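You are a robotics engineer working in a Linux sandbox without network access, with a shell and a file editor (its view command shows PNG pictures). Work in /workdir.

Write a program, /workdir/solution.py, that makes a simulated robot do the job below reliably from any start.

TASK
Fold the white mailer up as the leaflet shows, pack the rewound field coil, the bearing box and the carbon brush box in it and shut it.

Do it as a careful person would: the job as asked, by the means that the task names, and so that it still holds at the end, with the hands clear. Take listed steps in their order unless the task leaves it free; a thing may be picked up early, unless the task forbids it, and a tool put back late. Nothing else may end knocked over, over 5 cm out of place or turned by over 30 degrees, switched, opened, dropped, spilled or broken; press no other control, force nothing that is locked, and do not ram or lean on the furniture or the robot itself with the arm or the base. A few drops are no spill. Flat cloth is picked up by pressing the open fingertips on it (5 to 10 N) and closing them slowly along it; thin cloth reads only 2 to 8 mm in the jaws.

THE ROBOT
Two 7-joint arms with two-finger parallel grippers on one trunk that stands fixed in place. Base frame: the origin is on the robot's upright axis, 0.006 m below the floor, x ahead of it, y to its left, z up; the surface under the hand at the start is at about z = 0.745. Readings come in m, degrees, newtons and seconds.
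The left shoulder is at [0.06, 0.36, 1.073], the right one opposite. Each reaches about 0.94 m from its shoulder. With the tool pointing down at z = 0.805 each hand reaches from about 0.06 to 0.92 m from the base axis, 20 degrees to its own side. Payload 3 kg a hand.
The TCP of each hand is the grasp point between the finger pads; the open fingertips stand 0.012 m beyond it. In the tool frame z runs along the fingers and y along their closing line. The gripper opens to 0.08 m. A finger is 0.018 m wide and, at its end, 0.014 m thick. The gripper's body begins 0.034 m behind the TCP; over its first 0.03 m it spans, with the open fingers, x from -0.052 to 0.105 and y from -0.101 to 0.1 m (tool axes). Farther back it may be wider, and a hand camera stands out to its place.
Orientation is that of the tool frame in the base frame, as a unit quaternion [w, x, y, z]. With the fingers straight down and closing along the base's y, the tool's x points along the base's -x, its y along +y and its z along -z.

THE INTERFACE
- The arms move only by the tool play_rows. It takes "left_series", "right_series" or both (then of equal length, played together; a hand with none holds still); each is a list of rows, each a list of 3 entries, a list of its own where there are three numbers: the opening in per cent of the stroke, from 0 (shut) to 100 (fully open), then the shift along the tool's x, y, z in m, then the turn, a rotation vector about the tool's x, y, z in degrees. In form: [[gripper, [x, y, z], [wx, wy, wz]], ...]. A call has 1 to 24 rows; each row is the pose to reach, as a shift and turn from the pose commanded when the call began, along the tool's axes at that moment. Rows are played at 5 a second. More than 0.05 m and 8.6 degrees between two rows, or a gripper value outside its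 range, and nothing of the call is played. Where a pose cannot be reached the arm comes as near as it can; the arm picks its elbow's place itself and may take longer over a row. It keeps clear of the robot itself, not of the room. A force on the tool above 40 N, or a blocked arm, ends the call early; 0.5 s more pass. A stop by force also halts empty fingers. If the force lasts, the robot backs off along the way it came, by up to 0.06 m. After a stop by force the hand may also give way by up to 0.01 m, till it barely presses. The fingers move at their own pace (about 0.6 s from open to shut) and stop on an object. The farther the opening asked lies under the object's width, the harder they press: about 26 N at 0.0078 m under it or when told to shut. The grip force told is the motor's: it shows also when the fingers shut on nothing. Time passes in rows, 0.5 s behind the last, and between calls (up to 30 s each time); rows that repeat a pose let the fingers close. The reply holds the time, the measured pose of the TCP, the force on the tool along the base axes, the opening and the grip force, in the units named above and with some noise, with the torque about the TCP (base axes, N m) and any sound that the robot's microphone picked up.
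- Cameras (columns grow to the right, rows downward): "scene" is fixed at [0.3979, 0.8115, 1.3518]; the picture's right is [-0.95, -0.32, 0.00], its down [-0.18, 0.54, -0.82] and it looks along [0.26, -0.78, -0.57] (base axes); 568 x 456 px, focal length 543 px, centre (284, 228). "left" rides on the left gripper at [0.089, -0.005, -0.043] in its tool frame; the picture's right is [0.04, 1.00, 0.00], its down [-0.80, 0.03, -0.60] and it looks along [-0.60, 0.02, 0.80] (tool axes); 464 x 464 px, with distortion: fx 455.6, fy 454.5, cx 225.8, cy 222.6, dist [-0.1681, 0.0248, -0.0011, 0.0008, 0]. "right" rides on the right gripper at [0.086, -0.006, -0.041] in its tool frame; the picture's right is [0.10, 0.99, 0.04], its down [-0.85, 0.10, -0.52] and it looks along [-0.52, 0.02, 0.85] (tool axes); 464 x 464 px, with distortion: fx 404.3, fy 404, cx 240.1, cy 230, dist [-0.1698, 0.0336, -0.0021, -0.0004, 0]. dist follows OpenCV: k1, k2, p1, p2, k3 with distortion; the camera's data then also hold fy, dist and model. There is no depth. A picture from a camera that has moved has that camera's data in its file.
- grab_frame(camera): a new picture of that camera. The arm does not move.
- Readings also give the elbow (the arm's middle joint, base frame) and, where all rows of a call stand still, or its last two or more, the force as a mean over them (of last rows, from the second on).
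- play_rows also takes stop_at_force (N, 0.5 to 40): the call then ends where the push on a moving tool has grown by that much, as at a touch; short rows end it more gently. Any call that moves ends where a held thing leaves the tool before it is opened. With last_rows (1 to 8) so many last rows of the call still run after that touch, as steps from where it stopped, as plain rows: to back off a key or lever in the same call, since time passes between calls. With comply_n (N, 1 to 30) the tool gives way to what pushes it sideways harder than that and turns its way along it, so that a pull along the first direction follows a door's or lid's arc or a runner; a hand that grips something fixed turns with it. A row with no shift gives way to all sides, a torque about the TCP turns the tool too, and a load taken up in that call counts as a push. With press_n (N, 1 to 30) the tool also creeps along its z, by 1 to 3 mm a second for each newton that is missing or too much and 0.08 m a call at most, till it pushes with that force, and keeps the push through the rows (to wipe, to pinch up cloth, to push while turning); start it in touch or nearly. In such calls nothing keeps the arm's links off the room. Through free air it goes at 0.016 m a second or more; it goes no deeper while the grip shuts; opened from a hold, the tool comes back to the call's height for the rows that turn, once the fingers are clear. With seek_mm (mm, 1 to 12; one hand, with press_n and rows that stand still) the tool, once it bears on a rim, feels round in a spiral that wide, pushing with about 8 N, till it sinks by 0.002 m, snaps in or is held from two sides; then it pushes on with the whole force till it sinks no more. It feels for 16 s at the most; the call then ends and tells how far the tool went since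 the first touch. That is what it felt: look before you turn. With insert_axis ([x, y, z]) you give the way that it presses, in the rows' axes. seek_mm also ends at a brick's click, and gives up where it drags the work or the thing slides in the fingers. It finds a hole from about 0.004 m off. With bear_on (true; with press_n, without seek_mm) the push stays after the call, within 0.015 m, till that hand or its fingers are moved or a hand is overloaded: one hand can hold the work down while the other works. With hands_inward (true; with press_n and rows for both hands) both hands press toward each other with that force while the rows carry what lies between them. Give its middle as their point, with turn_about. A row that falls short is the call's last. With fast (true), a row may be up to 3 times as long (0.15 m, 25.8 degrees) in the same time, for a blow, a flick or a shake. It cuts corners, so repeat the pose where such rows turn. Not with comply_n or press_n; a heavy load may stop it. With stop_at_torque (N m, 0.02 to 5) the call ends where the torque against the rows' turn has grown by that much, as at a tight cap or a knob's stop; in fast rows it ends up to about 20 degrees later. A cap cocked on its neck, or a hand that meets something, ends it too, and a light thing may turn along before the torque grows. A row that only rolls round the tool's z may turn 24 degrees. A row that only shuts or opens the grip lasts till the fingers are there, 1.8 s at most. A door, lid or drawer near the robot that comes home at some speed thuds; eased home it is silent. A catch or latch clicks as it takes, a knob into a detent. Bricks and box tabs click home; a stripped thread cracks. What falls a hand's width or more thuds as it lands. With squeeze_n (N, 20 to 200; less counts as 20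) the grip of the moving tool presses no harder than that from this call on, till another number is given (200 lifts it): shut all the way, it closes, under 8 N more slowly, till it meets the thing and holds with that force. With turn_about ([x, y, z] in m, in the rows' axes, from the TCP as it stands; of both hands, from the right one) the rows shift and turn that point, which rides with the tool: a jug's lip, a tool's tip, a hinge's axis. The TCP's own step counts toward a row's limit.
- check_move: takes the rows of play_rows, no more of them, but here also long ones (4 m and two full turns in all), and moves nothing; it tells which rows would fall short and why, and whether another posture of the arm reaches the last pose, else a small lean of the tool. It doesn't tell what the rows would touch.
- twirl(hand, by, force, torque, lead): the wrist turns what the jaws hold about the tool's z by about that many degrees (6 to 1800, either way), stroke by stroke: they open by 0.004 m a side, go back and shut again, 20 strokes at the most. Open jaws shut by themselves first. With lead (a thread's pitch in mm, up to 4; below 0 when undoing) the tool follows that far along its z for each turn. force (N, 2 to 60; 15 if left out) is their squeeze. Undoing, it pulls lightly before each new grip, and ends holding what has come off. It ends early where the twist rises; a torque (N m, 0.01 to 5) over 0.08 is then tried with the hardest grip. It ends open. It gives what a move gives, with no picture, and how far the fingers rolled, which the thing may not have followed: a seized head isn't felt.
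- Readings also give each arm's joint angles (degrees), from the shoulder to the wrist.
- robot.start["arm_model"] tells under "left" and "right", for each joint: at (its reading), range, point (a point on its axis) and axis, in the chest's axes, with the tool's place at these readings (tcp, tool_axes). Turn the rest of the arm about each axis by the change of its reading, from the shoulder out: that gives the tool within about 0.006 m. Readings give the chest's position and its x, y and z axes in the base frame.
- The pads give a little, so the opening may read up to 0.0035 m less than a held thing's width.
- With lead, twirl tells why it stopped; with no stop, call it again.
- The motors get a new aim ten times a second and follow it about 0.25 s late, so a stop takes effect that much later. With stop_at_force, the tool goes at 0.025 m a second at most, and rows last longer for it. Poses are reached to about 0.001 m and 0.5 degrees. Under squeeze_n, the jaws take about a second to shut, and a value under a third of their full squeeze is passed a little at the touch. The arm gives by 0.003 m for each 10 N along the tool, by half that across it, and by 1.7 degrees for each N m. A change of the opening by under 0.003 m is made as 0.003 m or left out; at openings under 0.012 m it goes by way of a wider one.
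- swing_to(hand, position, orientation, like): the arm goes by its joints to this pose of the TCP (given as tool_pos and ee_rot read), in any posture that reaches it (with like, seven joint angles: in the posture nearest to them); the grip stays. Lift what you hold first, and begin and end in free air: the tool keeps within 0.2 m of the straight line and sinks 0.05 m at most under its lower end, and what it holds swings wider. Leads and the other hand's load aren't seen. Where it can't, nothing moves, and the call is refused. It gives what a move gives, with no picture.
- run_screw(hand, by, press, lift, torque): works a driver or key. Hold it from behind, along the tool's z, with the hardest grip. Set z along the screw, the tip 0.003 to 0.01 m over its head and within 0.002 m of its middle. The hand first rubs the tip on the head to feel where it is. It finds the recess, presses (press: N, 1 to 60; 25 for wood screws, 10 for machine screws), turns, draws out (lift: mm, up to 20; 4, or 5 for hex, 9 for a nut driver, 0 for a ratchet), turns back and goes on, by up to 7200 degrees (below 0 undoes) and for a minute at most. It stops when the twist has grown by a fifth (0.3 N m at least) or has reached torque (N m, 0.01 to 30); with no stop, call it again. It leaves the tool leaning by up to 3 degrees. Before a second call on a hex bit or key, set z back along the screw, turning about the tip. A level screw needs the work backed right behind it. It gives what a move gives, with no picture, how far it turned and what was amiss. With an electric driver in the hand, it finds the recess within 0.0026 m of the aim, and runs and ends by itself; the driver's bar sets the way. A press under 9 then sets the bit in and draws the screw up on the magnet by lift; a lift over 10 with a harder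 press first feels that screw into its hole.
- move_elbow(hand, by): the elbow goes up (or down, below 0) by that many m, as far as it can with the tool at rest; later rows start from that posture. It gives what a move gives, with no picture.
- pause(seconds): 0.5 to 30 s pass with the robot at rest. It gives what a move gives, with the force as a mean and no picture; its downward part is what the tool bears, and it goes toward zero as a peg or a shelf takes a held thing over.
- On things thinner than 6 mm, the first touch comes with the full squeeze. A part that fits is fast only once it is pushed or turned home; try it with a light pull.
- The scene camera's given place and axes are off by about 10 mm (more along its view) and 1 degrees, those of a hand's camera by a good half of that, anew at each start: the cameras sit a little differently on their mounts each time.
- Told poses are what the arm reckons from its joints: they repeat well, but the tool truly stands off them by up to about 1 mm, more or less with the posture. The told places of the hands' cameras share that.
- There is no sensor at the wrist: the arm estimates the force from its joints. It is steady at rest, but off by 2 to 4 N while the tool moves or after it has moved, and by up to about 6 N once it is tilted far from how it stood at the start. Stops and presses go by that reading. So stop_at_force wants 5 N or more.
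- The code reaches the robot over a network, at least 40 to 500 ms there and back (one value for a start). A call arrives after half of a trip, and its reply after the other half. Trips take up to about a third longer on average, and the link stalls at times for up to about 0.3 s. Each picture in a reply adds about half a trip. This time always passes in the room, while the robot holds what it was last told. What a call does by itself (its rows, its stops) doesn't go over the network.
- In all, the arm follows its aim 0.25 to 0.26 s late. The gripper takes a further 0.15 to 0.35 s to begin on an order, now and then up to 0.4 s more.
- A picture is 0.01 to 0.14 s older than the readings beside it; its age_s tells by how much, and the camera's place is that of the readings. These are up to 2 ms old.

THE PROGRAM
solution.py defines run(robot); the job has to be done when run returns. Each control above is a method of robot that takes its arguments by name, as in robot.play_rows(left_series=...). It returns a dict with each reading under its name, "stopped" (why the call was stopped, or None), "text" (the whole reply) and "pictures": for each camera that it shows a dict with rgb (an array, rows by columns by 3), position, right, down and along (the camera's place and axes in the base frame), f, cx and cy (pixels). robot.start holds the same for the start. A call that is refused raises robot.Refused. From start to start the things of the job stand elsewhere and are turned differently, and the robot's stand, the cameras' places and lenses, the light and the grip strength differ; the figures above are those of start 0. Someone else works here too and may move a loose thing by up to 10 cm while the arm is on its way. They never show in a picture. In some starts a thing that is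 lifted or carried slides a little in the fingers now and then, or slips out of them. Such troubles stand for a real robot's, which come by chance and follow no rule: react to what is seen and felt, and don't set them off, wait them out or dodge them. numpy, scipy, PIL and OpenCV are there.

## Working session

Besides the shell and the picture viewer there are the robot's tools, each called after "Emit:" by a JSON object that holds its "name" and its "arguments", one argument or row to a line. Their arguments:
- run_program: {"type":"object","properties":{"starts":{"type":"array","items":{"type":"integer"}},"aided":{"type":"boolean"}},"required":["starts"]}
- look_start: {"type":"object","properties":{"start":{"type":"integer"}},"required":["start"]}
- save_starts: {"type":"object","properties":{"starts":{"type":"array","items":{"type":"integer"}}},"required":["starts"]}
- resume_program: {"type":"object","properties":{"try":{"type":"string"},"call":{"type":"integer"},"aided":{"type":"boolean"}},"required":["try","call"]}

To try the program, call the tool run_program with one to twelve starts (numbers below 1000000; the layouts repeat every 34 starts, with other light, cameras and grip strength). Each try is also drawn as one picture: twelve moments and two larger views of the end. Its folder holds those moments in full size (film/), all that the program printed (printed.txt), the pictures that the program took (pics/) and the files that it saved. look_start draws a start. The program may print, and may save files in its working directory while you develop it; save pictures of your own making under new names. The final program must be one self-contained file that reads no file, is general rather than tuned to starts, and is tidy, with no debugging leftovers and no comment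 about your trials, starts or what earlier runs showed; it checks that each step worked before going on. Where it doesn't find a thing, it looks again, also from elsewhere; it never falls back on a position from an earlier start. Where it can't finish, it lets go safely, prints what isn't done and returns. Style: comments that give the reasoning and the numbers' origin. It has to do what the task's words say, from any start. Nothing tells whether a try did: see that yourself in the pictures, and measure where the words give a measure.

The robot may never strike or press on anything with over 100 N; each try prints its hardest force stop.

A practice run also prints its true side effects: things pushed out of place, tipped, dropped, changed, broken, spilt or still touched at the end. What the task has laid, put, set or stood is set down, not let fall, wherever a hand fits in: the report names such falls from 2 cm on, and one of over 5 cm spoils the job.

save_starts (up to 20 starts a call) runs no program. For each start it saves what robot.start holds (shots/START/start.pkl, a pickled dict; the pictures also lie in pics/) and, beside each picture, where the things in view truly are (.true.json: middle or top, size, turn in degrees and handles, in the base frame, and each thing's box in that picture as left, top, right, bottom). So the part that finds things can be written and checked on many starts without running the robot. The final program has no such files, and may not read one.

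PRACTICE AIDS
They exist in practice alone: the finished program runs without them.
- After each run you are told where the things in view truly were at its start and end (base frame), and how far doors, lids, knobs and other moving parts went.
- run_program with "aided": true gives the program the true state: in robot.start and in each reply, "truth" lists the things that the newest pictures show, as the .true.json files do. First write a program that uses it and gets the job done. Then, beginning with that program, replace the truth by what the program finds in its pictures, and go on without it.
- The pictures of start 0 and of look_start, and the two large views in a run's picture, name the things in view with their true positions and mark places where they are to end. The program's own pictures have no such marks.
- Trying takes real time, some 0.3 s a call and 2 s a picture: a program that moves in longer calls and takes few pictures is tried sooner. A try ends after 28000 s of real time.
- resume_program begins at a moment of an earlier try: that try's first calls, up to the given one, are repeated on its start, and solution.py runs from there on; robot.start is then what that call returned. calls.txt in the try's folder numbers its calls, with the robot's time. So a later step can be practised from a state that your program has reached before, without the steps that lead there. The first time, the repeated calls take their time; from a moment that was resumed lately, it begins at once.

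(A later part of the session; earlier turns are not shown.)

Emit:
{"name": "run_program", "arguments": {
  "starts": [90,83,88],
  "aided": true
}}

```text
start 90: the program ran to its end; ended at 783 s after 352 calls; force stops 0; side effects: none; picture: runs/106_start90/film.png
truly, at the start (base frame, m): white mailer middle [0.492, 0.17, 0.733], turned -69.0 degrees; rewound field coil middle [0.451, -0.122, 0.739], turned -60.0 degrees; white mailer inside top [0.496, 0.171, 0.734], turned -69.0 degrees; bearing box middle [0.737, -0.124, 0.739], turned -69.0 degrees; carbon brush box middle [0.484, 0.518, 0.74], turned 111.0 degrees; white mailer left back ear middle [0.534, 0.317, 0.733], turned to -0.0 degrees (shut 90.0, open 0.0); white mailer left outer wall middle [0.445, 0.291, 0.733], turned to 0.0 degrees (shut 90.0, open 0.0); white mailer left wall top middle [0.433, 0.324, 0.733], turned to -0.0 degrees (shut 90.0, open 0.0); white mailer left inner wall middle [0.42, 0.356, 0.733], turned to -0.0 degrees (shut 90.0, open 0.0); white mailer left lid wing middle [0.625, 0.339, 0.733], turned to -0.0 degrees (shut 90.0, open 0.0); white mailer back wall middle [0.579, 0.203, 0.733], turned to 0.0 degrees (shut 90.0, open 0.0); white mailer lid middle [0.664, 0.236, 0.733], turned to -0.0 degrees (shut 90.0, open 0.0); white mailer left front ear middle [0.362, 0.251, 0.733], turned to -0.0 degrees (shut 90.0, open 0.0); white mailer right inner wall middle [0.563, -0.016, 0.733], turned to -0.0 degrees (shut 90.0, open 0.0); white mailer front wall middle [0.405, 0.137, 0.733], turned to -0.0 degrees (shut 90.0, open 0.0); white mailer tuck flap middle [0.746, 0.267, 0.733], turned to 0.0 degrees (shut 90.0, open 0.0)
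truly, at the end (base frame, m): white mailer middle [0.494, 0.001, 0.733], turned -85.0 degrees; rewound field coil middle [0.49, -0.044, 0.742], turned 5.0 degrees; white mailer right wall top middle [0.503, -0.094, 0.795], turned to 95.0 degrees (shut 90.0, open 0.0); white mailer left wall top middle [0.485, 0.096, 0.796], turned to 89.2 degrees (shut 90.0, open 0.0); white mailer right lid wing middle [0.5, -0.07, 0.776], turned to 131.6 degrees (shut 90.0, open 0.0); white mailer left lid wing middle [0.486, 0.086, 0.77], turned to 93.0 degrees (shut 90.0, open 0.0); white mailer right outer wall middle [0.503, -0.097, 0.764], turned to 89.6 degrees (shut 90.0, open 0.0); white mailer left outer wall middle [0.485, 0.099, 0.764], turned to 89.6 degrees (shut 90.0, open 0.0); white mailer right inner wall middle [0.502, -0.091, 0.764], turned to 85.4 degrees (shut 90.0, open 0.0); white mailer left inner wall middle [0.485, 0.092, 0.765], turned to 90.1 degrees (shut 90.0, open 0.0); white mailer lid middle [0.494, 0.001, 0.793], turned to 90.9 degrees (shut 90.0, open 0.0); white mailer front wall middle [0.432, -0.005, 0.764], turned to 89.0 degrees (shut 90.0, open 0.0); white mailer tuck flap middle [0.435, -0.005, 0.763], turned to 88.7 degrees (shut 90.0, open 0.0); white mailer back wall middle [0.554, 0.006, 0.764], turned to 91.2 degrees (shut 90.0, open 0.0)
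truly, parts that move: white mailer left back ear turns from 90 (shut) to 0 (open) degrees: -0 at the start, -0 to 160.2 on the way, 89.6 at the end; white mailer left outer wall turns from 90 (shut) to 0 (open) degrees: 0 at the start, -2 to 90.4 on the way, 89.6 at the end; white mailer left wall top turns from 90 (shut) to 0 (open) degrees: -0 at the start, -0.1 to 99.4 on the way, 89.2 at the end; white mailer left inner wall turns from 90 (shut) to 0 (open) degrees: -0 at the start, -0 to 110.1 on the way, 90.1 at the end; white mailer left lid wing turns from 90 (shut) to 0 (open) degrees: -0 at the start, -0 to 172 on the way, 93 at the end; white mailer back wall turns from 90 (shut) to 0 (open) degrees: 0 at the start, 0 to 91.2 on the way, 91.2 at the end; white mailer lid turns from 90 (shut) to 0 (open) degrees: -0 at the start, -0.5 to 91 on the way, 90.9 at the end; white mailer left front ear turns from 90 (shut) to 0 (open) degrees: -0 at the start, -0.3 to 161.4 on the way, 89.5 at the end
The mailer is folded, packed and shut.

start 83: the program ran to its end; ended at 726 s after 345 calls; force stops 0; side effects: none; picture: runs/106_start83/film.png
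truly, at the start (base frame, m): white mailer middle [0.457, -0.124, 0.745], turned -112.0 degrees; rewound field coil middle [0.429, -0.381, 0.754], turned -90.0 degrees; white mailer inside top [0.46, -0.125, 0.746], turned -112.0 degrees; carbon brush box middle [0.596, -0.305, 0.755], turned -178.0 degrees; white mailer right inner wall middle [0.383, -0.309, 0.745], turned to -0.0 degrees (shut 90.0, open 0.0); white mailer right wall top middle [0.396, -0.277, 0.745], turned to -0.0 degrees (shut 90.0, open 0.0); white mailer right back ear middle [0.497, -0.271, 0.745], turned to 0.0 degrees (shut 90.0, open 0.0); white mailer right outer wall middle [0.408, -0.244, 0.745], turned to 0.0 degrees (shut 90.0, open 0.0); white mailer left inner wall middle [0.53, 0.061, 0.745], turned to -0.0 degrees (shut 90.0, open 0.0); white mailer right lid wing middle [0.588, -0.295, 0.745], turned to -0.0 degrees (shut 90.0, open 0.0); white mailer left wall top middle [0.517, 0.03, 0.745], turned to -0.0 degrees (shut 90.0, open 0.0); white mailer right front ear middle [0.326, -0.203, 0.745], turned to -0.0 degrees (shut 90.0, open 0.0); white mailer left outer wall middle [0.505, -0.003, 0.745], turned to -0.0 degrees (shut 90.0, open 0.0); white mailer left back ear middle [0.587, -0.044, 0.745], turned to 0.0 degrees (shut 90.0, open 0.0); white mailer back wall middle [0.543, -0.158, 0.745], turned to 0.0 degrees (shut 90.0, open 0.0); white mailer lid middle [0.628, -0.192, 0.745], turned to -0.0 degrees (shut 90.0, open 0.0)
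truly, at the end (base frame, m): white mailer middle [0.49, 0.008, 0.745], turned -84.0 degrees; white mailer right wall top middle [0.499, -0.087, 0.808], turned to 94.9 degrees (shut 90.0, open 0.0); white mailer left wall top middle [0.48, 0.103, 0.808], turned to 88.8 degrees (shut 90.0, open 0.0); white mailer right lid wing middle [0.499, -0.078, 0.782], turned to 92.1 degrees (shut 90.0, open 0.0); white mailer left lid wing middle [0.481, 0.093, 0.782], turned to 92.7 degrees (shut 90.0, open 0.0); white mailer right outer wall middle [0.5, -0.09, 0.777], turned to 89.6 degrees (shut 90.0, open 0.0); white mailer left outer wall middle [0.479, 0.106, 0.777], turned to 89.6 degrees (shut 90.0, open 0.0); white mailer right inner wall middle [0.499, -0.083, 0.776], turned to 85.4 degrees (shut 90.0, open 0.0); white mailer left inner wall middle [0.48, 0.099, 0.777], turned to 90.6 degrees (shut 90.0, open 0.0); white mailer lid middle [0.49, 0.008, 0.805], turned to 91.0 degrees (shut 90.0, open 0.0); white mailer front wall middle [0.428, 0.002, 0.776], turned to 89.1 degrees (shut 90.0, open 0.0); white mailer tuck flap middle [0.431, 0.002, 0.775], turned to 88.6 degrees (shut 90.0, open 0.0); white mailer back wall middle [0.55, 0.014, 0.776], turned to 91.2 degrees (shut 90.0, open 0.0)
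truly, parts that move: white mailer right inner wall turns from 90 (shut) to 0 (open) degrees: -0 at the start, -0 to 106.9 on the way, 85.4 at the end; white mailer right wall top turns from 90 (shut) to 0 (open) degrees: -0 at the start, -0.1 to 99.3 on the way, 94.9 at the end; white mailer right back ear turns from 90 (shut) to 0 (open) degrees: 0 at the start, -0.1 to 135.1 on the way, 89.6 at the end; white mailer right outer wall turns from 90 (shut) to 0 (open) degrees: 0 at the start, -0.3 to 92.3 on the way, 89.6 at the end; white mailer left inner wall turns from 90 (shut) to 0 (open) degrees: -0 at the start, -0 to 110.2 on the way, 90.6 at the end; white mailer right lid wing turns from 90 (shut) to 0 (open) degrees: -0 at the start, -0 to 172 on the way, 92.1 at the end; white mailer left wall top turns from 90 (shut) to 0 (open) degrees: -0 at the start, -0.1 to 99.4 on the way, 88.8 at the end; white mailer right front ear turns from 90 (shut) to 0 (open) degrees: -0 at the start, -1.2 to 133.2 on the way, 89.5 at the end
The mailer is folded, packed and shut.

start 88: the program ran to its end; ended at 721 s after 329 calls; force stops 0; side effects: none; picture: runs/106_start88/film.png
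truly, at the start (base frame, m): white mailer middle [0.485, 0.092, 0.736], turned -100.0 degrees; rewound field coil middle [0.63, -0.118, 0.743], turned -57.0 degrees; white mailer inside top [0.489, 0.091, 0.738], turned -100.0 degrees; bearing box middle [0.573, 0.459, 0.743], turned -61.0 degrees; carbon brush box middle [0.59, -0.205, 0.744], turned -155.0 degrees; white mailer right inner wall middle [0.45, -0.104, 0.736], turned to 0.0 degrees (shut 90.0, open 0.0); white mailer right back ear middle [0.554, -0.045, 0.736], turned to 0.0 degrees (shut 90.0, open 0.0); white mailer right wall top middle [0.456, -0.07, 0.736], turned to 0.0 degrees (shut 90.0, open 0.0); white mailer right outer wall middle [0.462, -0.036, 0.736], turned to 0.0 degrees (shut 90.0, open 0.0); white mailer right lid wing middle [0.648, -0.049, 0.736], turned to 0.0 degrees (shut 90.0, open 0.0); white mailer right front ear middle [0.373, -0.013, 0.736], turned to -0.0 degrees (shut 90.0, open 0.0); white mailer left inner wall middle [0.52, 0.288, 0.736], turned to 0.0 degrees (shut 90.0, open 0.0); white mailer left wall top middle [0.514, 0.254, 0.736], turned to 0.0 degrees (shut 90.0, open 0.0); white mailer back wall middle [0.577, 0.076, 0.736], turned to -0.0 degrees (shut 90.0, open 0.0); white mailer left front ear middle [0.416, 0.228, 0.736], turned to -0.0 degrees (shut 90.0, open 0.0); white mailer left outer wall middle [0.508, 0.22, 0.736], turned to 0.0 degrees (shut 90.0, open 0.0)
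truly, at the end (base frame, m): white mailer left wall top middle [0.494, 0.101, 0.799], turned to 88.7 degrees (shut 90.0, open 0.0); white mailer right wall top middle [0.507, -0.089, 0.799], turned to 95.0 degrees (shut 90.0, open 0.0); white mailer left lid wing middle [0.495, 0.092, 0.773], turned to 93.4 degrees (shut 90.0, open 0.0); white mailer right lid wing middle [0.506, -0.075, 0.774], turned to 103.0 degrees (shut 90.0, open 0.0); white mailer left outer wall middle [0.494, 0.104, 0.768], turned to 89.6 degrees (shut 90.0, open 0.0); white mailer right outer wall middle [0.507, -0.092, 0.768], turned to 89.6 degrees (shut 90.0, open 0.0); white mailer left inner wall middle [0.494, 0.097, 0.768], turned to 90.7 degrees (shut 90.0, open 0.0); white mailer right inner wall middle [0.507, -0.086, 0.768], turned to 85.4 degrees (shut 90.0, open 0.0); white mailer lid middle [0.501, 0.006, 0.797], turned to 91.0 degrees (shut 90.0, open 0.0); white mailer front wall middle [0.439, 0.002, 0.767], turned to 89.0 degrees (shut 90.0, open 0.0); white mailer tuck flap middle [0.442, 0.002, 0.766], turned to 88.6 degrees (shut 90.0, open 0.0); white mailer back wall middle [0.561, 0.01, 0.768], turned to 91.2 degrees (shut 90.0, open 0.0)
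truly, parts that move: white mailer right inner wall turns from 90 (shut) to 0 (open) degrees: 0 at the start, 0 to 109.2 on the way, 85.4 at the end; white mailer right back ear turns from 90 (shut) to 0 (open) degrees: 0 at the start, -0.3 to 129 on the way, 89.6 at the end; white mailer right wall top turns from 90 (shut) to 0 (open) degrees: 0 at the start, -0.1 to 99.4 on the way, 95 at the end; white mailer right outer wall turns from 90 (shut) to 0 (open) degrees: 0 at the start, 0 to 92.2 on the way, 89.6 at the end; white mailer right lid wing turns from 90 (shut) to 0 (open) degrees: 0 at the start, 0 to 172 on the way, 103 at the end; white mailer right front ear turns from 90 (shut) to 0 (open) degrees: -0 at the start, -0.2 to 140.2 on the way, 89.5 at the end; white mailer left inner wall turns from 90 (shut) to 0 (open) degrees: 0 at the start, 0 to 109.7 on the way, 90.7 at the end; white mailer left wall top turns from 90 (shut) to 0 (open) degrees: 0 at the start, -0.2 to 99.4 on the way, 88.7 at the end
The mailer is folded, packed and shut.
```

```bash
cd /workdir && ls runs | tail -20 && wc -l src/*
```

```text
099_start83
099_start84
099_start85
099_start86
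099_start87
099_start88
099_start89
099_start90
099_start91
105_start113
105_start142
105_start145
105_start149
105_start157
105_start204
105_start208
105_start90
106_start83
106_start88
106_start90
  214 src/1_base.py
  182 src/2_arms.py
  376 src/3_sight.py
  141 src/4_move.py
  431 src/5_fold.py
  208 src/6_job.py
 1552 total
```

```bash
cd /workdir && cat src/5_fold.py
```

```text
# ---------------------------------------------------------------- folding (all in the mailer frame)
#
# A crease keeps about 0.6 of the angle to which it was bent, less 9 degrees, so each one is bent
# well past where it is to stay.  The mailer weighs next to nothing: one hand holds it while the
# other folds.  Poses are written for the right hand and mirrored for the left.

UPRIGHT = 89   # a side wall only rolls in between a front and a back wall that stand at 84 to 91 degrees
ON_SIDE_WALL = (200, 0, tool(0, 20), 18)   # where, how and how hard a hand holds the open blank


def press_down(arms, side, x, y, R, newtons, over=None):
    """Hold the card on the bench with the open fingertips."""
    on_card = mirrored(resting((x, y, CARD), R, corners=tip_corners(OPEN)), side)
    arms.move(side, [shifted(on_card, z=70), shifted(on_card, z=6)], OPEN, over=over)
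    arms.move(side, shifted(on_card, z=-newtons / STIFFNESS), step=2.5)


def check_grip(arms, side, least, most, what):
    if not least < arms.opening(side) < most:
        raise Setback(f"the {NAME[side]} hand does not hold {what}")


def on_front_wall(side, angle, inward):
    """The grip near the front wall's end; leaning `inward`, it leaves room for the other hand."""
    grip = at((np.interp(inward, (0, 30), (55, 64)), -61.5, 53.5), tool(0, inward), (0, 0, 0))
    return about(FRONT_CREASE, "x", 90 - angle) @ mirrored(grip, side)


def pinch_front_wall(arms, side, angle=UPRIGHT, inward=0):
    """Take the front wall as a handle.  Returns the hand's pose."""
    grip = on_front_wall(side, angle, inward)
    arms.move(side, [shifted(grip, z=70), shifted(grip, z=24)], 70, over=ABOVE_ALL)
    arms.move(side, grip, step=6)
    arms.jaws(side, 0)
    check_grip(arms, side, 1.5, 5, "the front wall")
    return grip


def outside_front(side, angle):
    """A fingertip on the front wall's outer face.  With more than 15 degrees of lean, the hand would
    come down on the robot's own stand; so the wall's edge at first rides on the side of the fingers."""
    R = tool(80, *(np.interp(angle, (75, 135), ends) for ends in ((0, 5), (15, 0))))
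    wall = panel_frames({"front": angle})["front"]
    place = apply(wall, (60, np.interp(angle, (0, 45), (-117.5, -111.5)), 0))
    return mirrored(poking(place, R, -wall[:3, 2]), side)


def push_front_in(arms):
    press_down(arms, LEFT, *ON_SIDE_WALL, ABOVE_ALL)
    arms.move(RIGHT, [outside_front(RIGHT, a) for a in (40, 60, 80, 60)], 0, over=ABOVE_ALL, step=8)


def fold_front(arms):
    """The front wall hangs over the bench's edge.  A fingertip gets under it and bends it over to
    139 degrees, where its ears meet the side walls."""
    on_wall = partial(outside_front, LEFT)
    holder = tool(90, 0, -45)
    below = shifted(on_wall(0), z=-15)
    arms.move_both({LEFT: shifted(below, y=-20, z=120), RIGHT: at((45, 25, 100), holder)},
                   {LEFT: 0, RIGHT: OPEN}, step=30)
    press_down(arms, RIGHT, 45, 25, holder, 22)
    arms.move(LEFT, shifted(below, y=-20, z=30), hold=1)
    if arms.move(LEFT, [shifted(below, y=-20), shifted(below, y=-7)], step=5, stop_at_force=8):
        raise Setback("there is no room under the front wall")
    arms.move(LEFT, [shifted(below, y=-1), on_wall(0)], step=4)
    arms.move(LEFT, [on_wall(a) for a in np.linspace(0, 139, 18)], step=10, hold=1)
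    arms.move(LEFT, [on_wall(a) for a in np.linspace(139, 45, 9)] + [shifted(on_wall(45), y=-10, z=60)])
    arms.nudge(RIGHT, z=70)


def wing_grip(angle, tilt=0, width=0, inset=0, slant=0):
    """The right hand round the flat right wing, with the back wall at `angle` and the floor tipped
    up by `tilt`.  The finger behind the wing touches it."""
    flat = at((125, 199.5 - inset, 1.5), tool(180, 55, slant - 90), (0, width / 2, 0))
    return about(FRONT_CREASE, "x", tilt) @ panel_frames({"back": angle})["back"] @ flat


def fold_back(arms, angles, place):
    """Lift the blank by its front wall, take the right lid wing from the side and swing lid and
    back wall over together: the back wall's crease has the longest lever, so only it gives.
    On the way the blank is brought back from the bench's edge, to `place` (base frame)."""
    under = wing_grip(20, width=OPEN, slant=28)   # slanted to keep the hand's body off the bench
    arms.move(RIGHT, shifted(under, x=90, z=80), OPEN, over=200)
    pinch_front_wall(arms, LEFT, min(angles["front"] + 22, UPRIGHT))   # the jaws draw it up by that much
    handle = on_front_wall(LEFT, UPRIGHT, 0)
    # Far out, the right wrist only gets behind the wing if that is turned toward it.
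    far = np.interp(place[0, 3], (470, 540), (0, 1))
    arms.frame = place @ flat_pose(50 * far, 0, -17 * far)
    arms.move(LEFT, pose((0, 0, 65), turn("y", -17)) @ handle, step=10)
    arms.move(RIGHT, [shifted(under, x=60), under])
    check_grip(arms, LEFT, 1.5, 5, "the front wall")
    arms.move_both({LEFT: handle, RIGHT: wing_grip(4, 23, OPEN)}, step=10)
    # The jaws lag two rows behind the arm, so they are told each opening that much earlier.
    arms.move(RIGHT, [wing_grip(4, 23, w) for w in (70, 55, 40, 25, 10, 3, 3)], [60, 45, 30, 15, 5, 0, 0], hold=2)
    check_grip(arms, RIGHT, 1.5, 5, "the lid wing")
    arms.move(RIGHT, [wing_grip(a, np.interp(a, (4, 50), (23, 0))) for a in np.linspace(4, 90, 14)])
    arms.frame = place
    arms.move_both({LEFT: handle, RIGHT: wing_grip(90)}, step=8)
    # The upright lid holds the blank down while the left hand moves out of its way.
    arms.move(RIGHT, wing_grip(90, inset=4), step=2)
    arms.move(LEFT, None, 50)
    arms.move(LEFT, [shifted(handle, z=40), shifted(handle, x=-150, z=40)], OPEN)
    press_down(arms, LEFT, *ON_SIDE_WALL)
    arms.move(RIGHT, [wing_grip(a, inset=2) for a in np.linspace(90, 137, 9)], hold=2)
    arms.move(RIGHT, [wing_grip(a, inset=2) for a in np.linspace(135, 64, 11)])
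    arms.jaws(RIGHT, 60)
    arms.move(RIGHT, arms.here(RIGHT) @ pose((0, 0, -60)))


def fold_ear(arms, side, wall, wall_angle, over):
    """Push an ear round to 140 degrees with the shut fingers; it springs back to about 70."""
    end = 1 if wall == "back" else -1
    corners = np.vstack([tip_corners(0), tip_corners(0) - (0, 0, 10)]) - (0, 0, TIP)

    def on_ear(angle, gap=0):
        # These leans keep the hand's body clear of the bench, the lid and its wing.
        if wall == "back":
            R = tool(np.interp(angle, (0, 112), (152, 230)), 50, np.interp(angle, (0, 40, 112), (-5, 0, 21)))
        else:
            R = tool(np.interp(angle, (0, 112), (160, 130)), np.interp(angle, (60, 140), (40, 25)), -5)
        name = (wall + " ear", RIGHT)
        ear = panel_frames({wall: wall_angle + 3 * cos_sin(angle)[1], name: angle})[name]
        out = -ear[:3, 2]
        return mirrored(at(apply(ear, (133, end * 96.5, 0)) + out * (gap - (corners @ R.T @ out).min()), R), side)

    start = on_ear(0, 8)
    way_in = [(70, 18, 50), (45, 18, 10), (5, 14, 2)] if wall == "back" else [(5, -18, 55), (5, -14, 2)]
    arms.move(side, [shifted(start, side * x, y, z) for x, y, z in way_in] + [start], 0, over=over)
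    arms.move(side, [on_ear(a) for a in np.linspace(0, 140, 14)], hold=1)
    arms.move(side, [on_ear(a) for a in np.linspace(140, 60, 7)] + [shifted(on_ear(60), x=side * 50, z=50)])


def fold_ears(arms, angles, side):
    press_down(arms, -side, *ON_SIDE_WALL, ABOVE_ALL)
    over = ABOVE_ALL
    for wall in ("back", "front"):
        if angles[wall + " ear", side] < 55:
            fold_ear(arms, side, wall, angles[wall], over)
            over = None


def astride(side, x, z, inward, width):
    """Jaws across the side wall, camera to the robot: the inner fingertip is at (x, z)."""
    return mirrored(at((x, 0, z), tool(90, inward, 8), (0, width / 2 + 7, TIP)), side)


# Places (x, z, lean) of the fingertip that pushes a side wall from 45 degrees to upright.
STANDING_UP = [(170, 76, 35), (140, 90, 28), (115, 95, 18), (97, 95, 14)]


def under_side(side, out=0, up=0):
    return mirrored(at((205 + out, 0, 31 + up), tool(180, 65)), side)


def get_under_side(arms, side, handle, over=None):
    """The other hand lifts the mailer by `handle`, so that this one gets under the flat side wall."""
    arms.move(side, [under_side(side, 60, 70), under_side(side, 55, 5)], 0, over=over)
    arms.move(-side, pose((0, 0, 45), turn("y", -10 * side)) @ handle, step=10)
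    arms.move(side, under_side(side))
    check_grip(arms, -side, 1.5, 5, "the front wall")
    arms.move(-side, handle, step=10)


def behind_side(side, angle, width=OPEN):
    """The outer finger is on the side wall's lower half, and the inner one above its bent upper half."""
    place = apply(panel_frames({("outer", RIGHT): angle})["outer", RIGHT], (146, 0, 0))
    return mirrored(at(place, tool(90, np.interp(angle, (37, 90), (50, 35)), 8), (0, -width / 2, TIP)), side)


def raise_side(arms, angles, side):
    if angles["top", side] + angles["inner", side] > 35:   # it has been rolled over and has sprung back
        way_in = [shifted(behind_side(side, 37), x=side * 70, z=z) for z in (60, 0)]
        arms.move(side, way_in + [behind_side(side, a) for a in np.linspace(37, 90, 7)], OPEN, step=10)
    else:
        half_up = mirrored(at((192, 0, 55), tool(150, 50)), side)
        arms.move(side, [under_side(side), half_up] + [astride(side, *place, 0) for place in STANDING_UP], step=10)


def squeezing(side, width):
    """The outer pad's upper edge lies on the side wall.  Leaning 20 degrees, the inner finger lifts
    the tabs a little as it closes; level, they would jam on the floor short of their slots."""
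    x, lean = (np.interp(width, (38, 46), ends) for ends in ((99.5, 103), (-20, -8)))
    return mirrored(at((x, 0, 44), tool(90, lean, 8), (0, -width / 2, TIP - 17)), side)


def roll_over(arms, side):
    """From the upright side wall on: the inner finger rolls its upper half over the ears and down."""
    over = [astride(side, *place, 46) for place in ((80, 101, 5), (62, 92, 0), (52, 73, 0), (52, 50, 0))]
    if arms.opening(side) > 46:
        arms.move(side, [behind_side(side, 90, w) for w in (70, 58, 46)], [58, 46, 46])
        over = over[-1:]
    else:
        arms.move(side, [astride(side, 95, 97, 10, w) for w in (5, 15, 30, 46)], [15, 30, 46, 46])
    if arms.move(side, over + [squeezing(side, 46)], step=5, stop_at_force=20):
        raise Setback(f"the {NAME[side]} side wall does not go over its ears")


def press_tabs_home(arms, side):
    """The jaws bring the tabs over their slots and push them in, till they click.  With the jaws
    off again, the palm comes down on the wall's narrow top and seats them fully."""
    arms.clicked = False
    for widths in ([38, 32, 27], [23, 19, 16]):
        arms.move(side, [squeezing(side, w) for w in widths], widths, hold=2)
    level = mirrored(at((95, 2, 26), tool(90, 0, 8)), side)
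    for width in (7, 4, 8, 0):   # the doubled wall is 9.5 thick
        arms.move(side, level, step=4)
        arms.jaws(side, 16)
        arms.jaws(side, width)
        check_grip(arms, side, 8, 20, "its side wall")
        for _ in range(6):
            if not arms.clicked:
                arms.bear_down(side, 31, 1)
        arms.move(side, level, 15, hold=2)
        arms.bear_down(side, 31)
        if arms.clicked:
            break
    arms.jaws(side, 46)
    arms.nudge(side, z=70)


def crease_first_side(arms, angles):
    """Bend the right side wall up once, so that it stays off the bench when both hands have let go.
    Folding the ears has pushed the front wall out by some 10 degrees; that is put right too."""
    get_under_side(arms, RIGHT, pinch_front_wall(arms, LEFT, angles["front"] + 8), ABOVE_ALL)
    raise_side(arms, angles, RIGHT)
    arms.move(LEFT, [on_front_wall(LEFT, a, 0) for a in (76, UPRIGHT, UPRIGHT, 80, 71)], step=8)
    way_out = STANDING_UP[::-1] + [(200, 62, 35), (250, 90, 35)]
    arms.move(RIGHT, [astride(RIGHT, *place, 0) for place in way_out], step=12)
    # Card may cling to a pad, so a fingertip on the wall's edge keeps it down while the jaws come off.
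    on_edge = about(FRONT_CREASE, "x", 90 - 71) @ poking((70, -68.5, 64), tool(180, 50), (0, 0, 1))
    arms.move(RIGHT, shifted(on_edge, y=-4, z=12), over=160)
    arms.move(RIGHT, shifted(on_edge, y=1, z=-3), step=3)
    arms.jaws(LEFT, 40)
    arms.move(LEFT, arms.here(LEFT) @ pose((0, 0, -60)))


def lock_first_side(arms, angles):
    """The right wall only rolls over ears that are down.  So the left hand lays its nearly level
    fingers on the highest corners of the two left ears and closes them, which draws front and back
    wall upright and holds the mailer.  A wall that lags has the higher corner and so the better grip."""
    def corner(wall, angle):
        ear = panel_frames({wall: angle, (wall + " ear", RIGHT): angles[wall + " ear", LEFT]})[wall + " ear", RIGHT]
        return apply(ear, (126.5, 120 if wall == "back" else -120, CARD / 2))

    def span(front, back):
        """The opening that has each corner under the middle of a finger, 8 mm outside its pad."""
        return min(corner("back", back)[1] - corner("front", front)[1] - 16, OPEN)

    def on_ears(front, back, z=0, roll=0):
        _, y, top = corner("back", back)
        _, apart, drop = corner("front", front) - (0, y, top)
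        R = tool(180, 82, np.degrees(drop / apart) - roll)
        return mirrored(at((108, y, top + z), R, (-9, span(front, back) / 2 + 8, 0)), LEFT)

    def fetch(start, end):
        """At first the corners are too far apart.  So the hand, rolled a little, fetches the back one."""
        rolled = [on_ears(front, a, z - 1, 3.5) for a in np.linspace(start, end, 5)]
        arms.move(LEFT, rolled + [on_ears(front, end, z)], step=4, hold=2)
        return end

    front, back = angles["front"], angles["back"]
    above = on_ears(front, back, 7, 3.5)
    arms.move_both({LEFT: [shifted(above, x=-90, z=60), shifted(above, x=-40, z=16), above],
                    RIGHT: [under_side(RIGHT, 60, 70), under_side(RIGHT, 40)]},
                   {LEFT: OPEN, RIGHT: 0}, over=ABOVE_ALL, hold=2)
    press = arms.force(LEFT)[2] + 14   # tilted this far, the hand reads a force even in free air
    z = 8 + arms.bear_down(LEFT, press)
    back = fetch(back, 72)
    z += arms.bear_down(LEFT, press, 2)
    raise_side(arms, angles, RIGHT)   # any later, its own ears would pin it down
    back = fetch(back, next((a for a in range(back, UPRIGHT) if span(front, a) < OPEN), UPRIGHT))
    for steps_left in range(8, 0, -1):   # small steps, for the jaws do not keep time with the arm
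        z += arms.bear_down(LEFT, press, 1)
        front, back = (angle + (UPRIGHT - angle) / steps_left for angle in (front, back))
        arms.move(LEFT, [arms.here(LEFT), on_ears(front, back, z)], span(front, back), step=1, hold=2)
    roll_over(arms, RIGHT)
    press_tabs_home(arms, RIGHT)
    arms.move(LEFT, [shifted(arms.here(LEFT), z=35), shifted(arms.here(LEFT), x=-90, z=55)])


def lock_second_side(arms, angles):
    """Front and back wall now stand by themselves, and their ears lie on the flat left wall.  The
    open jaws go in between the ears and spread, which bends both to 160 degrees: they stay near 90."""
    def between_ears(x, z=42):
        return mirrored(at((x, 0, z), tool(180, 60)), LEFT)

    handle = pinch_front_wall(arms, RIGHT, inward=30)
    over = ABOVE_ALL
    if angles["outer", LEFT] < 20:
        arms.move(LEFT, [between_ears(190, 120), between_ears(155)], 50, over=over)
        arms.move(LEFT, between_ears(62), step=10)
        arms.move(LEFT, [between_ears(62)] * 3, [60, 68, 73], hold=3)
        arms.move(LEFT, None, 50, hold=1)
        arms.move(LEFT, between_ears(155), step=12)
        over = None
    get_under_side(arms, LEFT, handle, over)
    raise_side(arms, angles, LEFT)
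    roll_over(arms, LEFT)
    arms.jaws(RIGHT, 50)   # the left hand is about to lean into this one's place
    arms.move(RIGHT, handle @ pose((0, 0, -130)))
    press_tabs_home(arms, LEFT)


def fingertip(R, width, end=-1):
    """Inner and outer edge of the fingertip that is nearer to the robot or (end = 1) of the other one."""
    return np.array([[0, end * np.sign(R[1, 1]) * y, TIP] for y in (width / 2, width / 2 + 14)])


def fold_wing(arms, side, angle=0, lid=0):
    """From `angle` on, one finger goes round the wing's crease and the other stays behind the lid;
    then the jaws squeeze the wing flat on the lid, which also makes a firm hold of the lid."""
    R = tool(180, 80)
    # On a half shut lid the fingers work nearer to the flap, to stay above the side wall.
    with_lid = about(LID_CREASE, "x", lid) @ pose((0, 0, lid / 3))

    def on_wing(angle, gap=0):
        wing = panel_frames({"back": 90, ("wing", RIGHT): angle})["wing", RIGHT]
        out = -wing[:3, 2]
        place = apply(wing, (121, 197, 0)) + out * (gap + 1.5 * abs(out[0]))
        return with_lid @ mirrored(poking(place, R, out, fingertip(R, 50)), side)

    start = on_wing(angle, 12)
    arms.move(side, [shifted(start, x=side * 90, z=60), shifted(start, x=side * 50), start], 50, over=ABOVE_ALL)
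    arms.move(side, [on_wing(a) for a in np.linspace(angle, 155, 17)])
    shutting = [with_lid @ mirrored(at((56, y, 137), R), side) for y in (68, 64, 62, 61, 60)]
    arms.move(side, shutting, [35, 25, 15, 5, 0], hold=2)
    check_grip(arms, side, 4.5, 12, "the lid and its wing")


def let_wing_go(arms, side):
    arms.jaws(side, 30)
    arms.nudge(side, y=-12, width=50, hold=2)
    arms.move(side, [shifted(arms.here(side), x=side * x, y=-2) for x in (40, 80)], step=8)


def square_wing(arms):
    """A crease that is held bent for long keeps more of it, so the right wing leans in by 13 degrees.
    The slanted front pad goes round its free edge (at y = 6) and draws it out a little past square."""
    R = turn("z", -40) @ tool(180, 80)
    path = ((115, -15), (55, -10), (57, 14), (80, 14), (80, -10), (115, -15))
    arms.move(RIGHT, [at((x, y, 132), R, fingertip(R, OPEN)[0]) for x, y in path], OPEN, step=6)


def fold_wings(arms, angles):
    """Ends with the right hand holding the upright lid."""
    for side in SIDES[int(angles["wing", LEFT] > 80):]:
        # The other hand steadies the lid by its flap and presses the box on the bench through it.
        flap = mirrored(at((30, 61.5, 212), tool(0, 10)), -side)
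        arms.move(-side, [shifted(flap, z=50), flap], 70, over=ABOVE_ALL)
        arms.jaws(-side, 0)
        check_grip(arms, -side, 1.5, 5, "the tuck flap")
        arms.nudge(-side, z=-3)
        fold_wing(arms, side)
        if side == LEFT:
            let_wing_go(arms, LEFT)
            arms.jaws(RIGHT, 50)
            arms.move(RIGHT, [shifted(flap, z=50), shifted(flap, x=180, z=70)], step=30)


def lean_on_wall(arms, side, over=None):
    """Hold the box by the top of a side wall, with the hand nearly level and out of the lid's way."""
    on_wall = mirrored(poking((96, 0, 66.5), tool(180, 78), (0, 0, 1)), side)
    arms.move(side, [shifted(on_wall, x=side * 60, z=40), shifted(on_wall, z=8)], 50, over=over)
    arms.move(side, shifted(on_wall, z=-8), step=3)


def leave_wall(arms, side):
    arms.move(side, [shifted(arms.here(side), x=side * x, z=30) for x in (10, 90)])


def raise_lid(arms, lid):
    """If the lid has sprung up again, half shut, the right hand takes it back to upright."""
    lean_on_wall(arms, LEFT, ABOVE_ALL)
    fold_wing(arms, RIGHT, 85, lid)
    arms.move(RIGHT, [about(LID_CREASE, "x", -lid * t) @ arms.here(RIGHT) for t in fractions(12)], hold=4)
    leave_wall(arms, LEFT)


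def on_tuck(lid, angle, gap=0):
    """The left hand's front finger on the tuck flap.  At 108 degrees the jaws, 38 apart, clasp the
    corner: that finger lies on the flap and the other one behind the lid."""
    R = tool(0, 10, lid + np.interp(angle, (0, 108), (-20, -30)))
    tuck = panel_frames({"back": 90, "lid": lid, "tuck": angle})["tuck"]
    out = -tuck[:3, 2]
    place = apply(tuck, (0, 244 + np.interp(angle, (50, 108), (44, 37)), 0)) + out * gap
    return mirrored(resting(place, R, out, fingertip(R, 38)), LEFT)


def on_lid(angle, reach=228, ahead=-8):
    """The left hand's back finger on the lid, at y = `reach` of the flat blank."""
    R = tool(0, 10, ahead)
    lid = panel_frames({"back": 90, "lid": angle})["lid"]
    return mirrored(poking(apply(lid, (0, reach, -1.5)), R, -lid[:3, 2], fingertip(R, 33, 1)), LEFT)


def tuck_in(arms):
    """Bend the flap, take the lid over from the right hand and swing it down.  The flap's tip passes
    inside the front wall from 104 degrees on; closing the jaws on the corner by 5 mm gives about 113."""
    arms.jaws(LEFT, 38)
    arms.move(LEFT, on_tuck(0, 0, 15), over=265)
    arms.move(LEFT, [on_tuck(0, a) for a in np.linspace(0, 108, 16)], step=8)
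    arms.jaws(LEFT, 33)
    let_wing_go(arms, RIGHT)
    square_wing(arms)
    # The flap's spring would push the box away and the corner out of the jaws.  So the box is held,
    # and the arc closes in on it by 3 mm, which is more than the cameras may have been off.
    lean_on_wall(arms, RIGHT)
    arms.move(LEFT, [shifted(on_tuck(a, 108), y=min(a / 15, 3)) for a in range(0, 73, 4)])
    # Now the flap is 16 mm in.  The hand rolls over its back finger, which lifts the front one off the flap.
    arms.move(LEFT, [on_lid(*stage) for stage in np.linspace((74, 216, 42), (78, 228, -8), 8)])


def shut_lid(arms, angles):
    """Fold both wings and the tuck flap in and press the lid home; a second try goes on from where it is."""
    if angles["lid"] > 66:
        lean_on_wall(arms, RIGHT, ABOVE_ALL)
        arms.move(LEFT, shifted(on_lid(66), z=15), 33, over=ABOVE_ALL)
    else:
        if angles["lid"] < 15 and angles["tuck"] < 25:
            fold_wings(arms, angles)
        else:
            raise_lid(arms, angles["lid"])
        tuck_in(arms)
    arms.move(LEFT, [on_lid(a) for a in (78, 82, 86, 89, 92)], step=3, hold=2)
    blocked = arms.force(LEFT)[2] > 18   # a lid that is home stops the finger with 6 N at most
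    arms.nudge(LEFT, z=60)
    leave_wall(arms, RIGHT)
    if blocked:
        raise Setback("something keeps the lid from going home")
```

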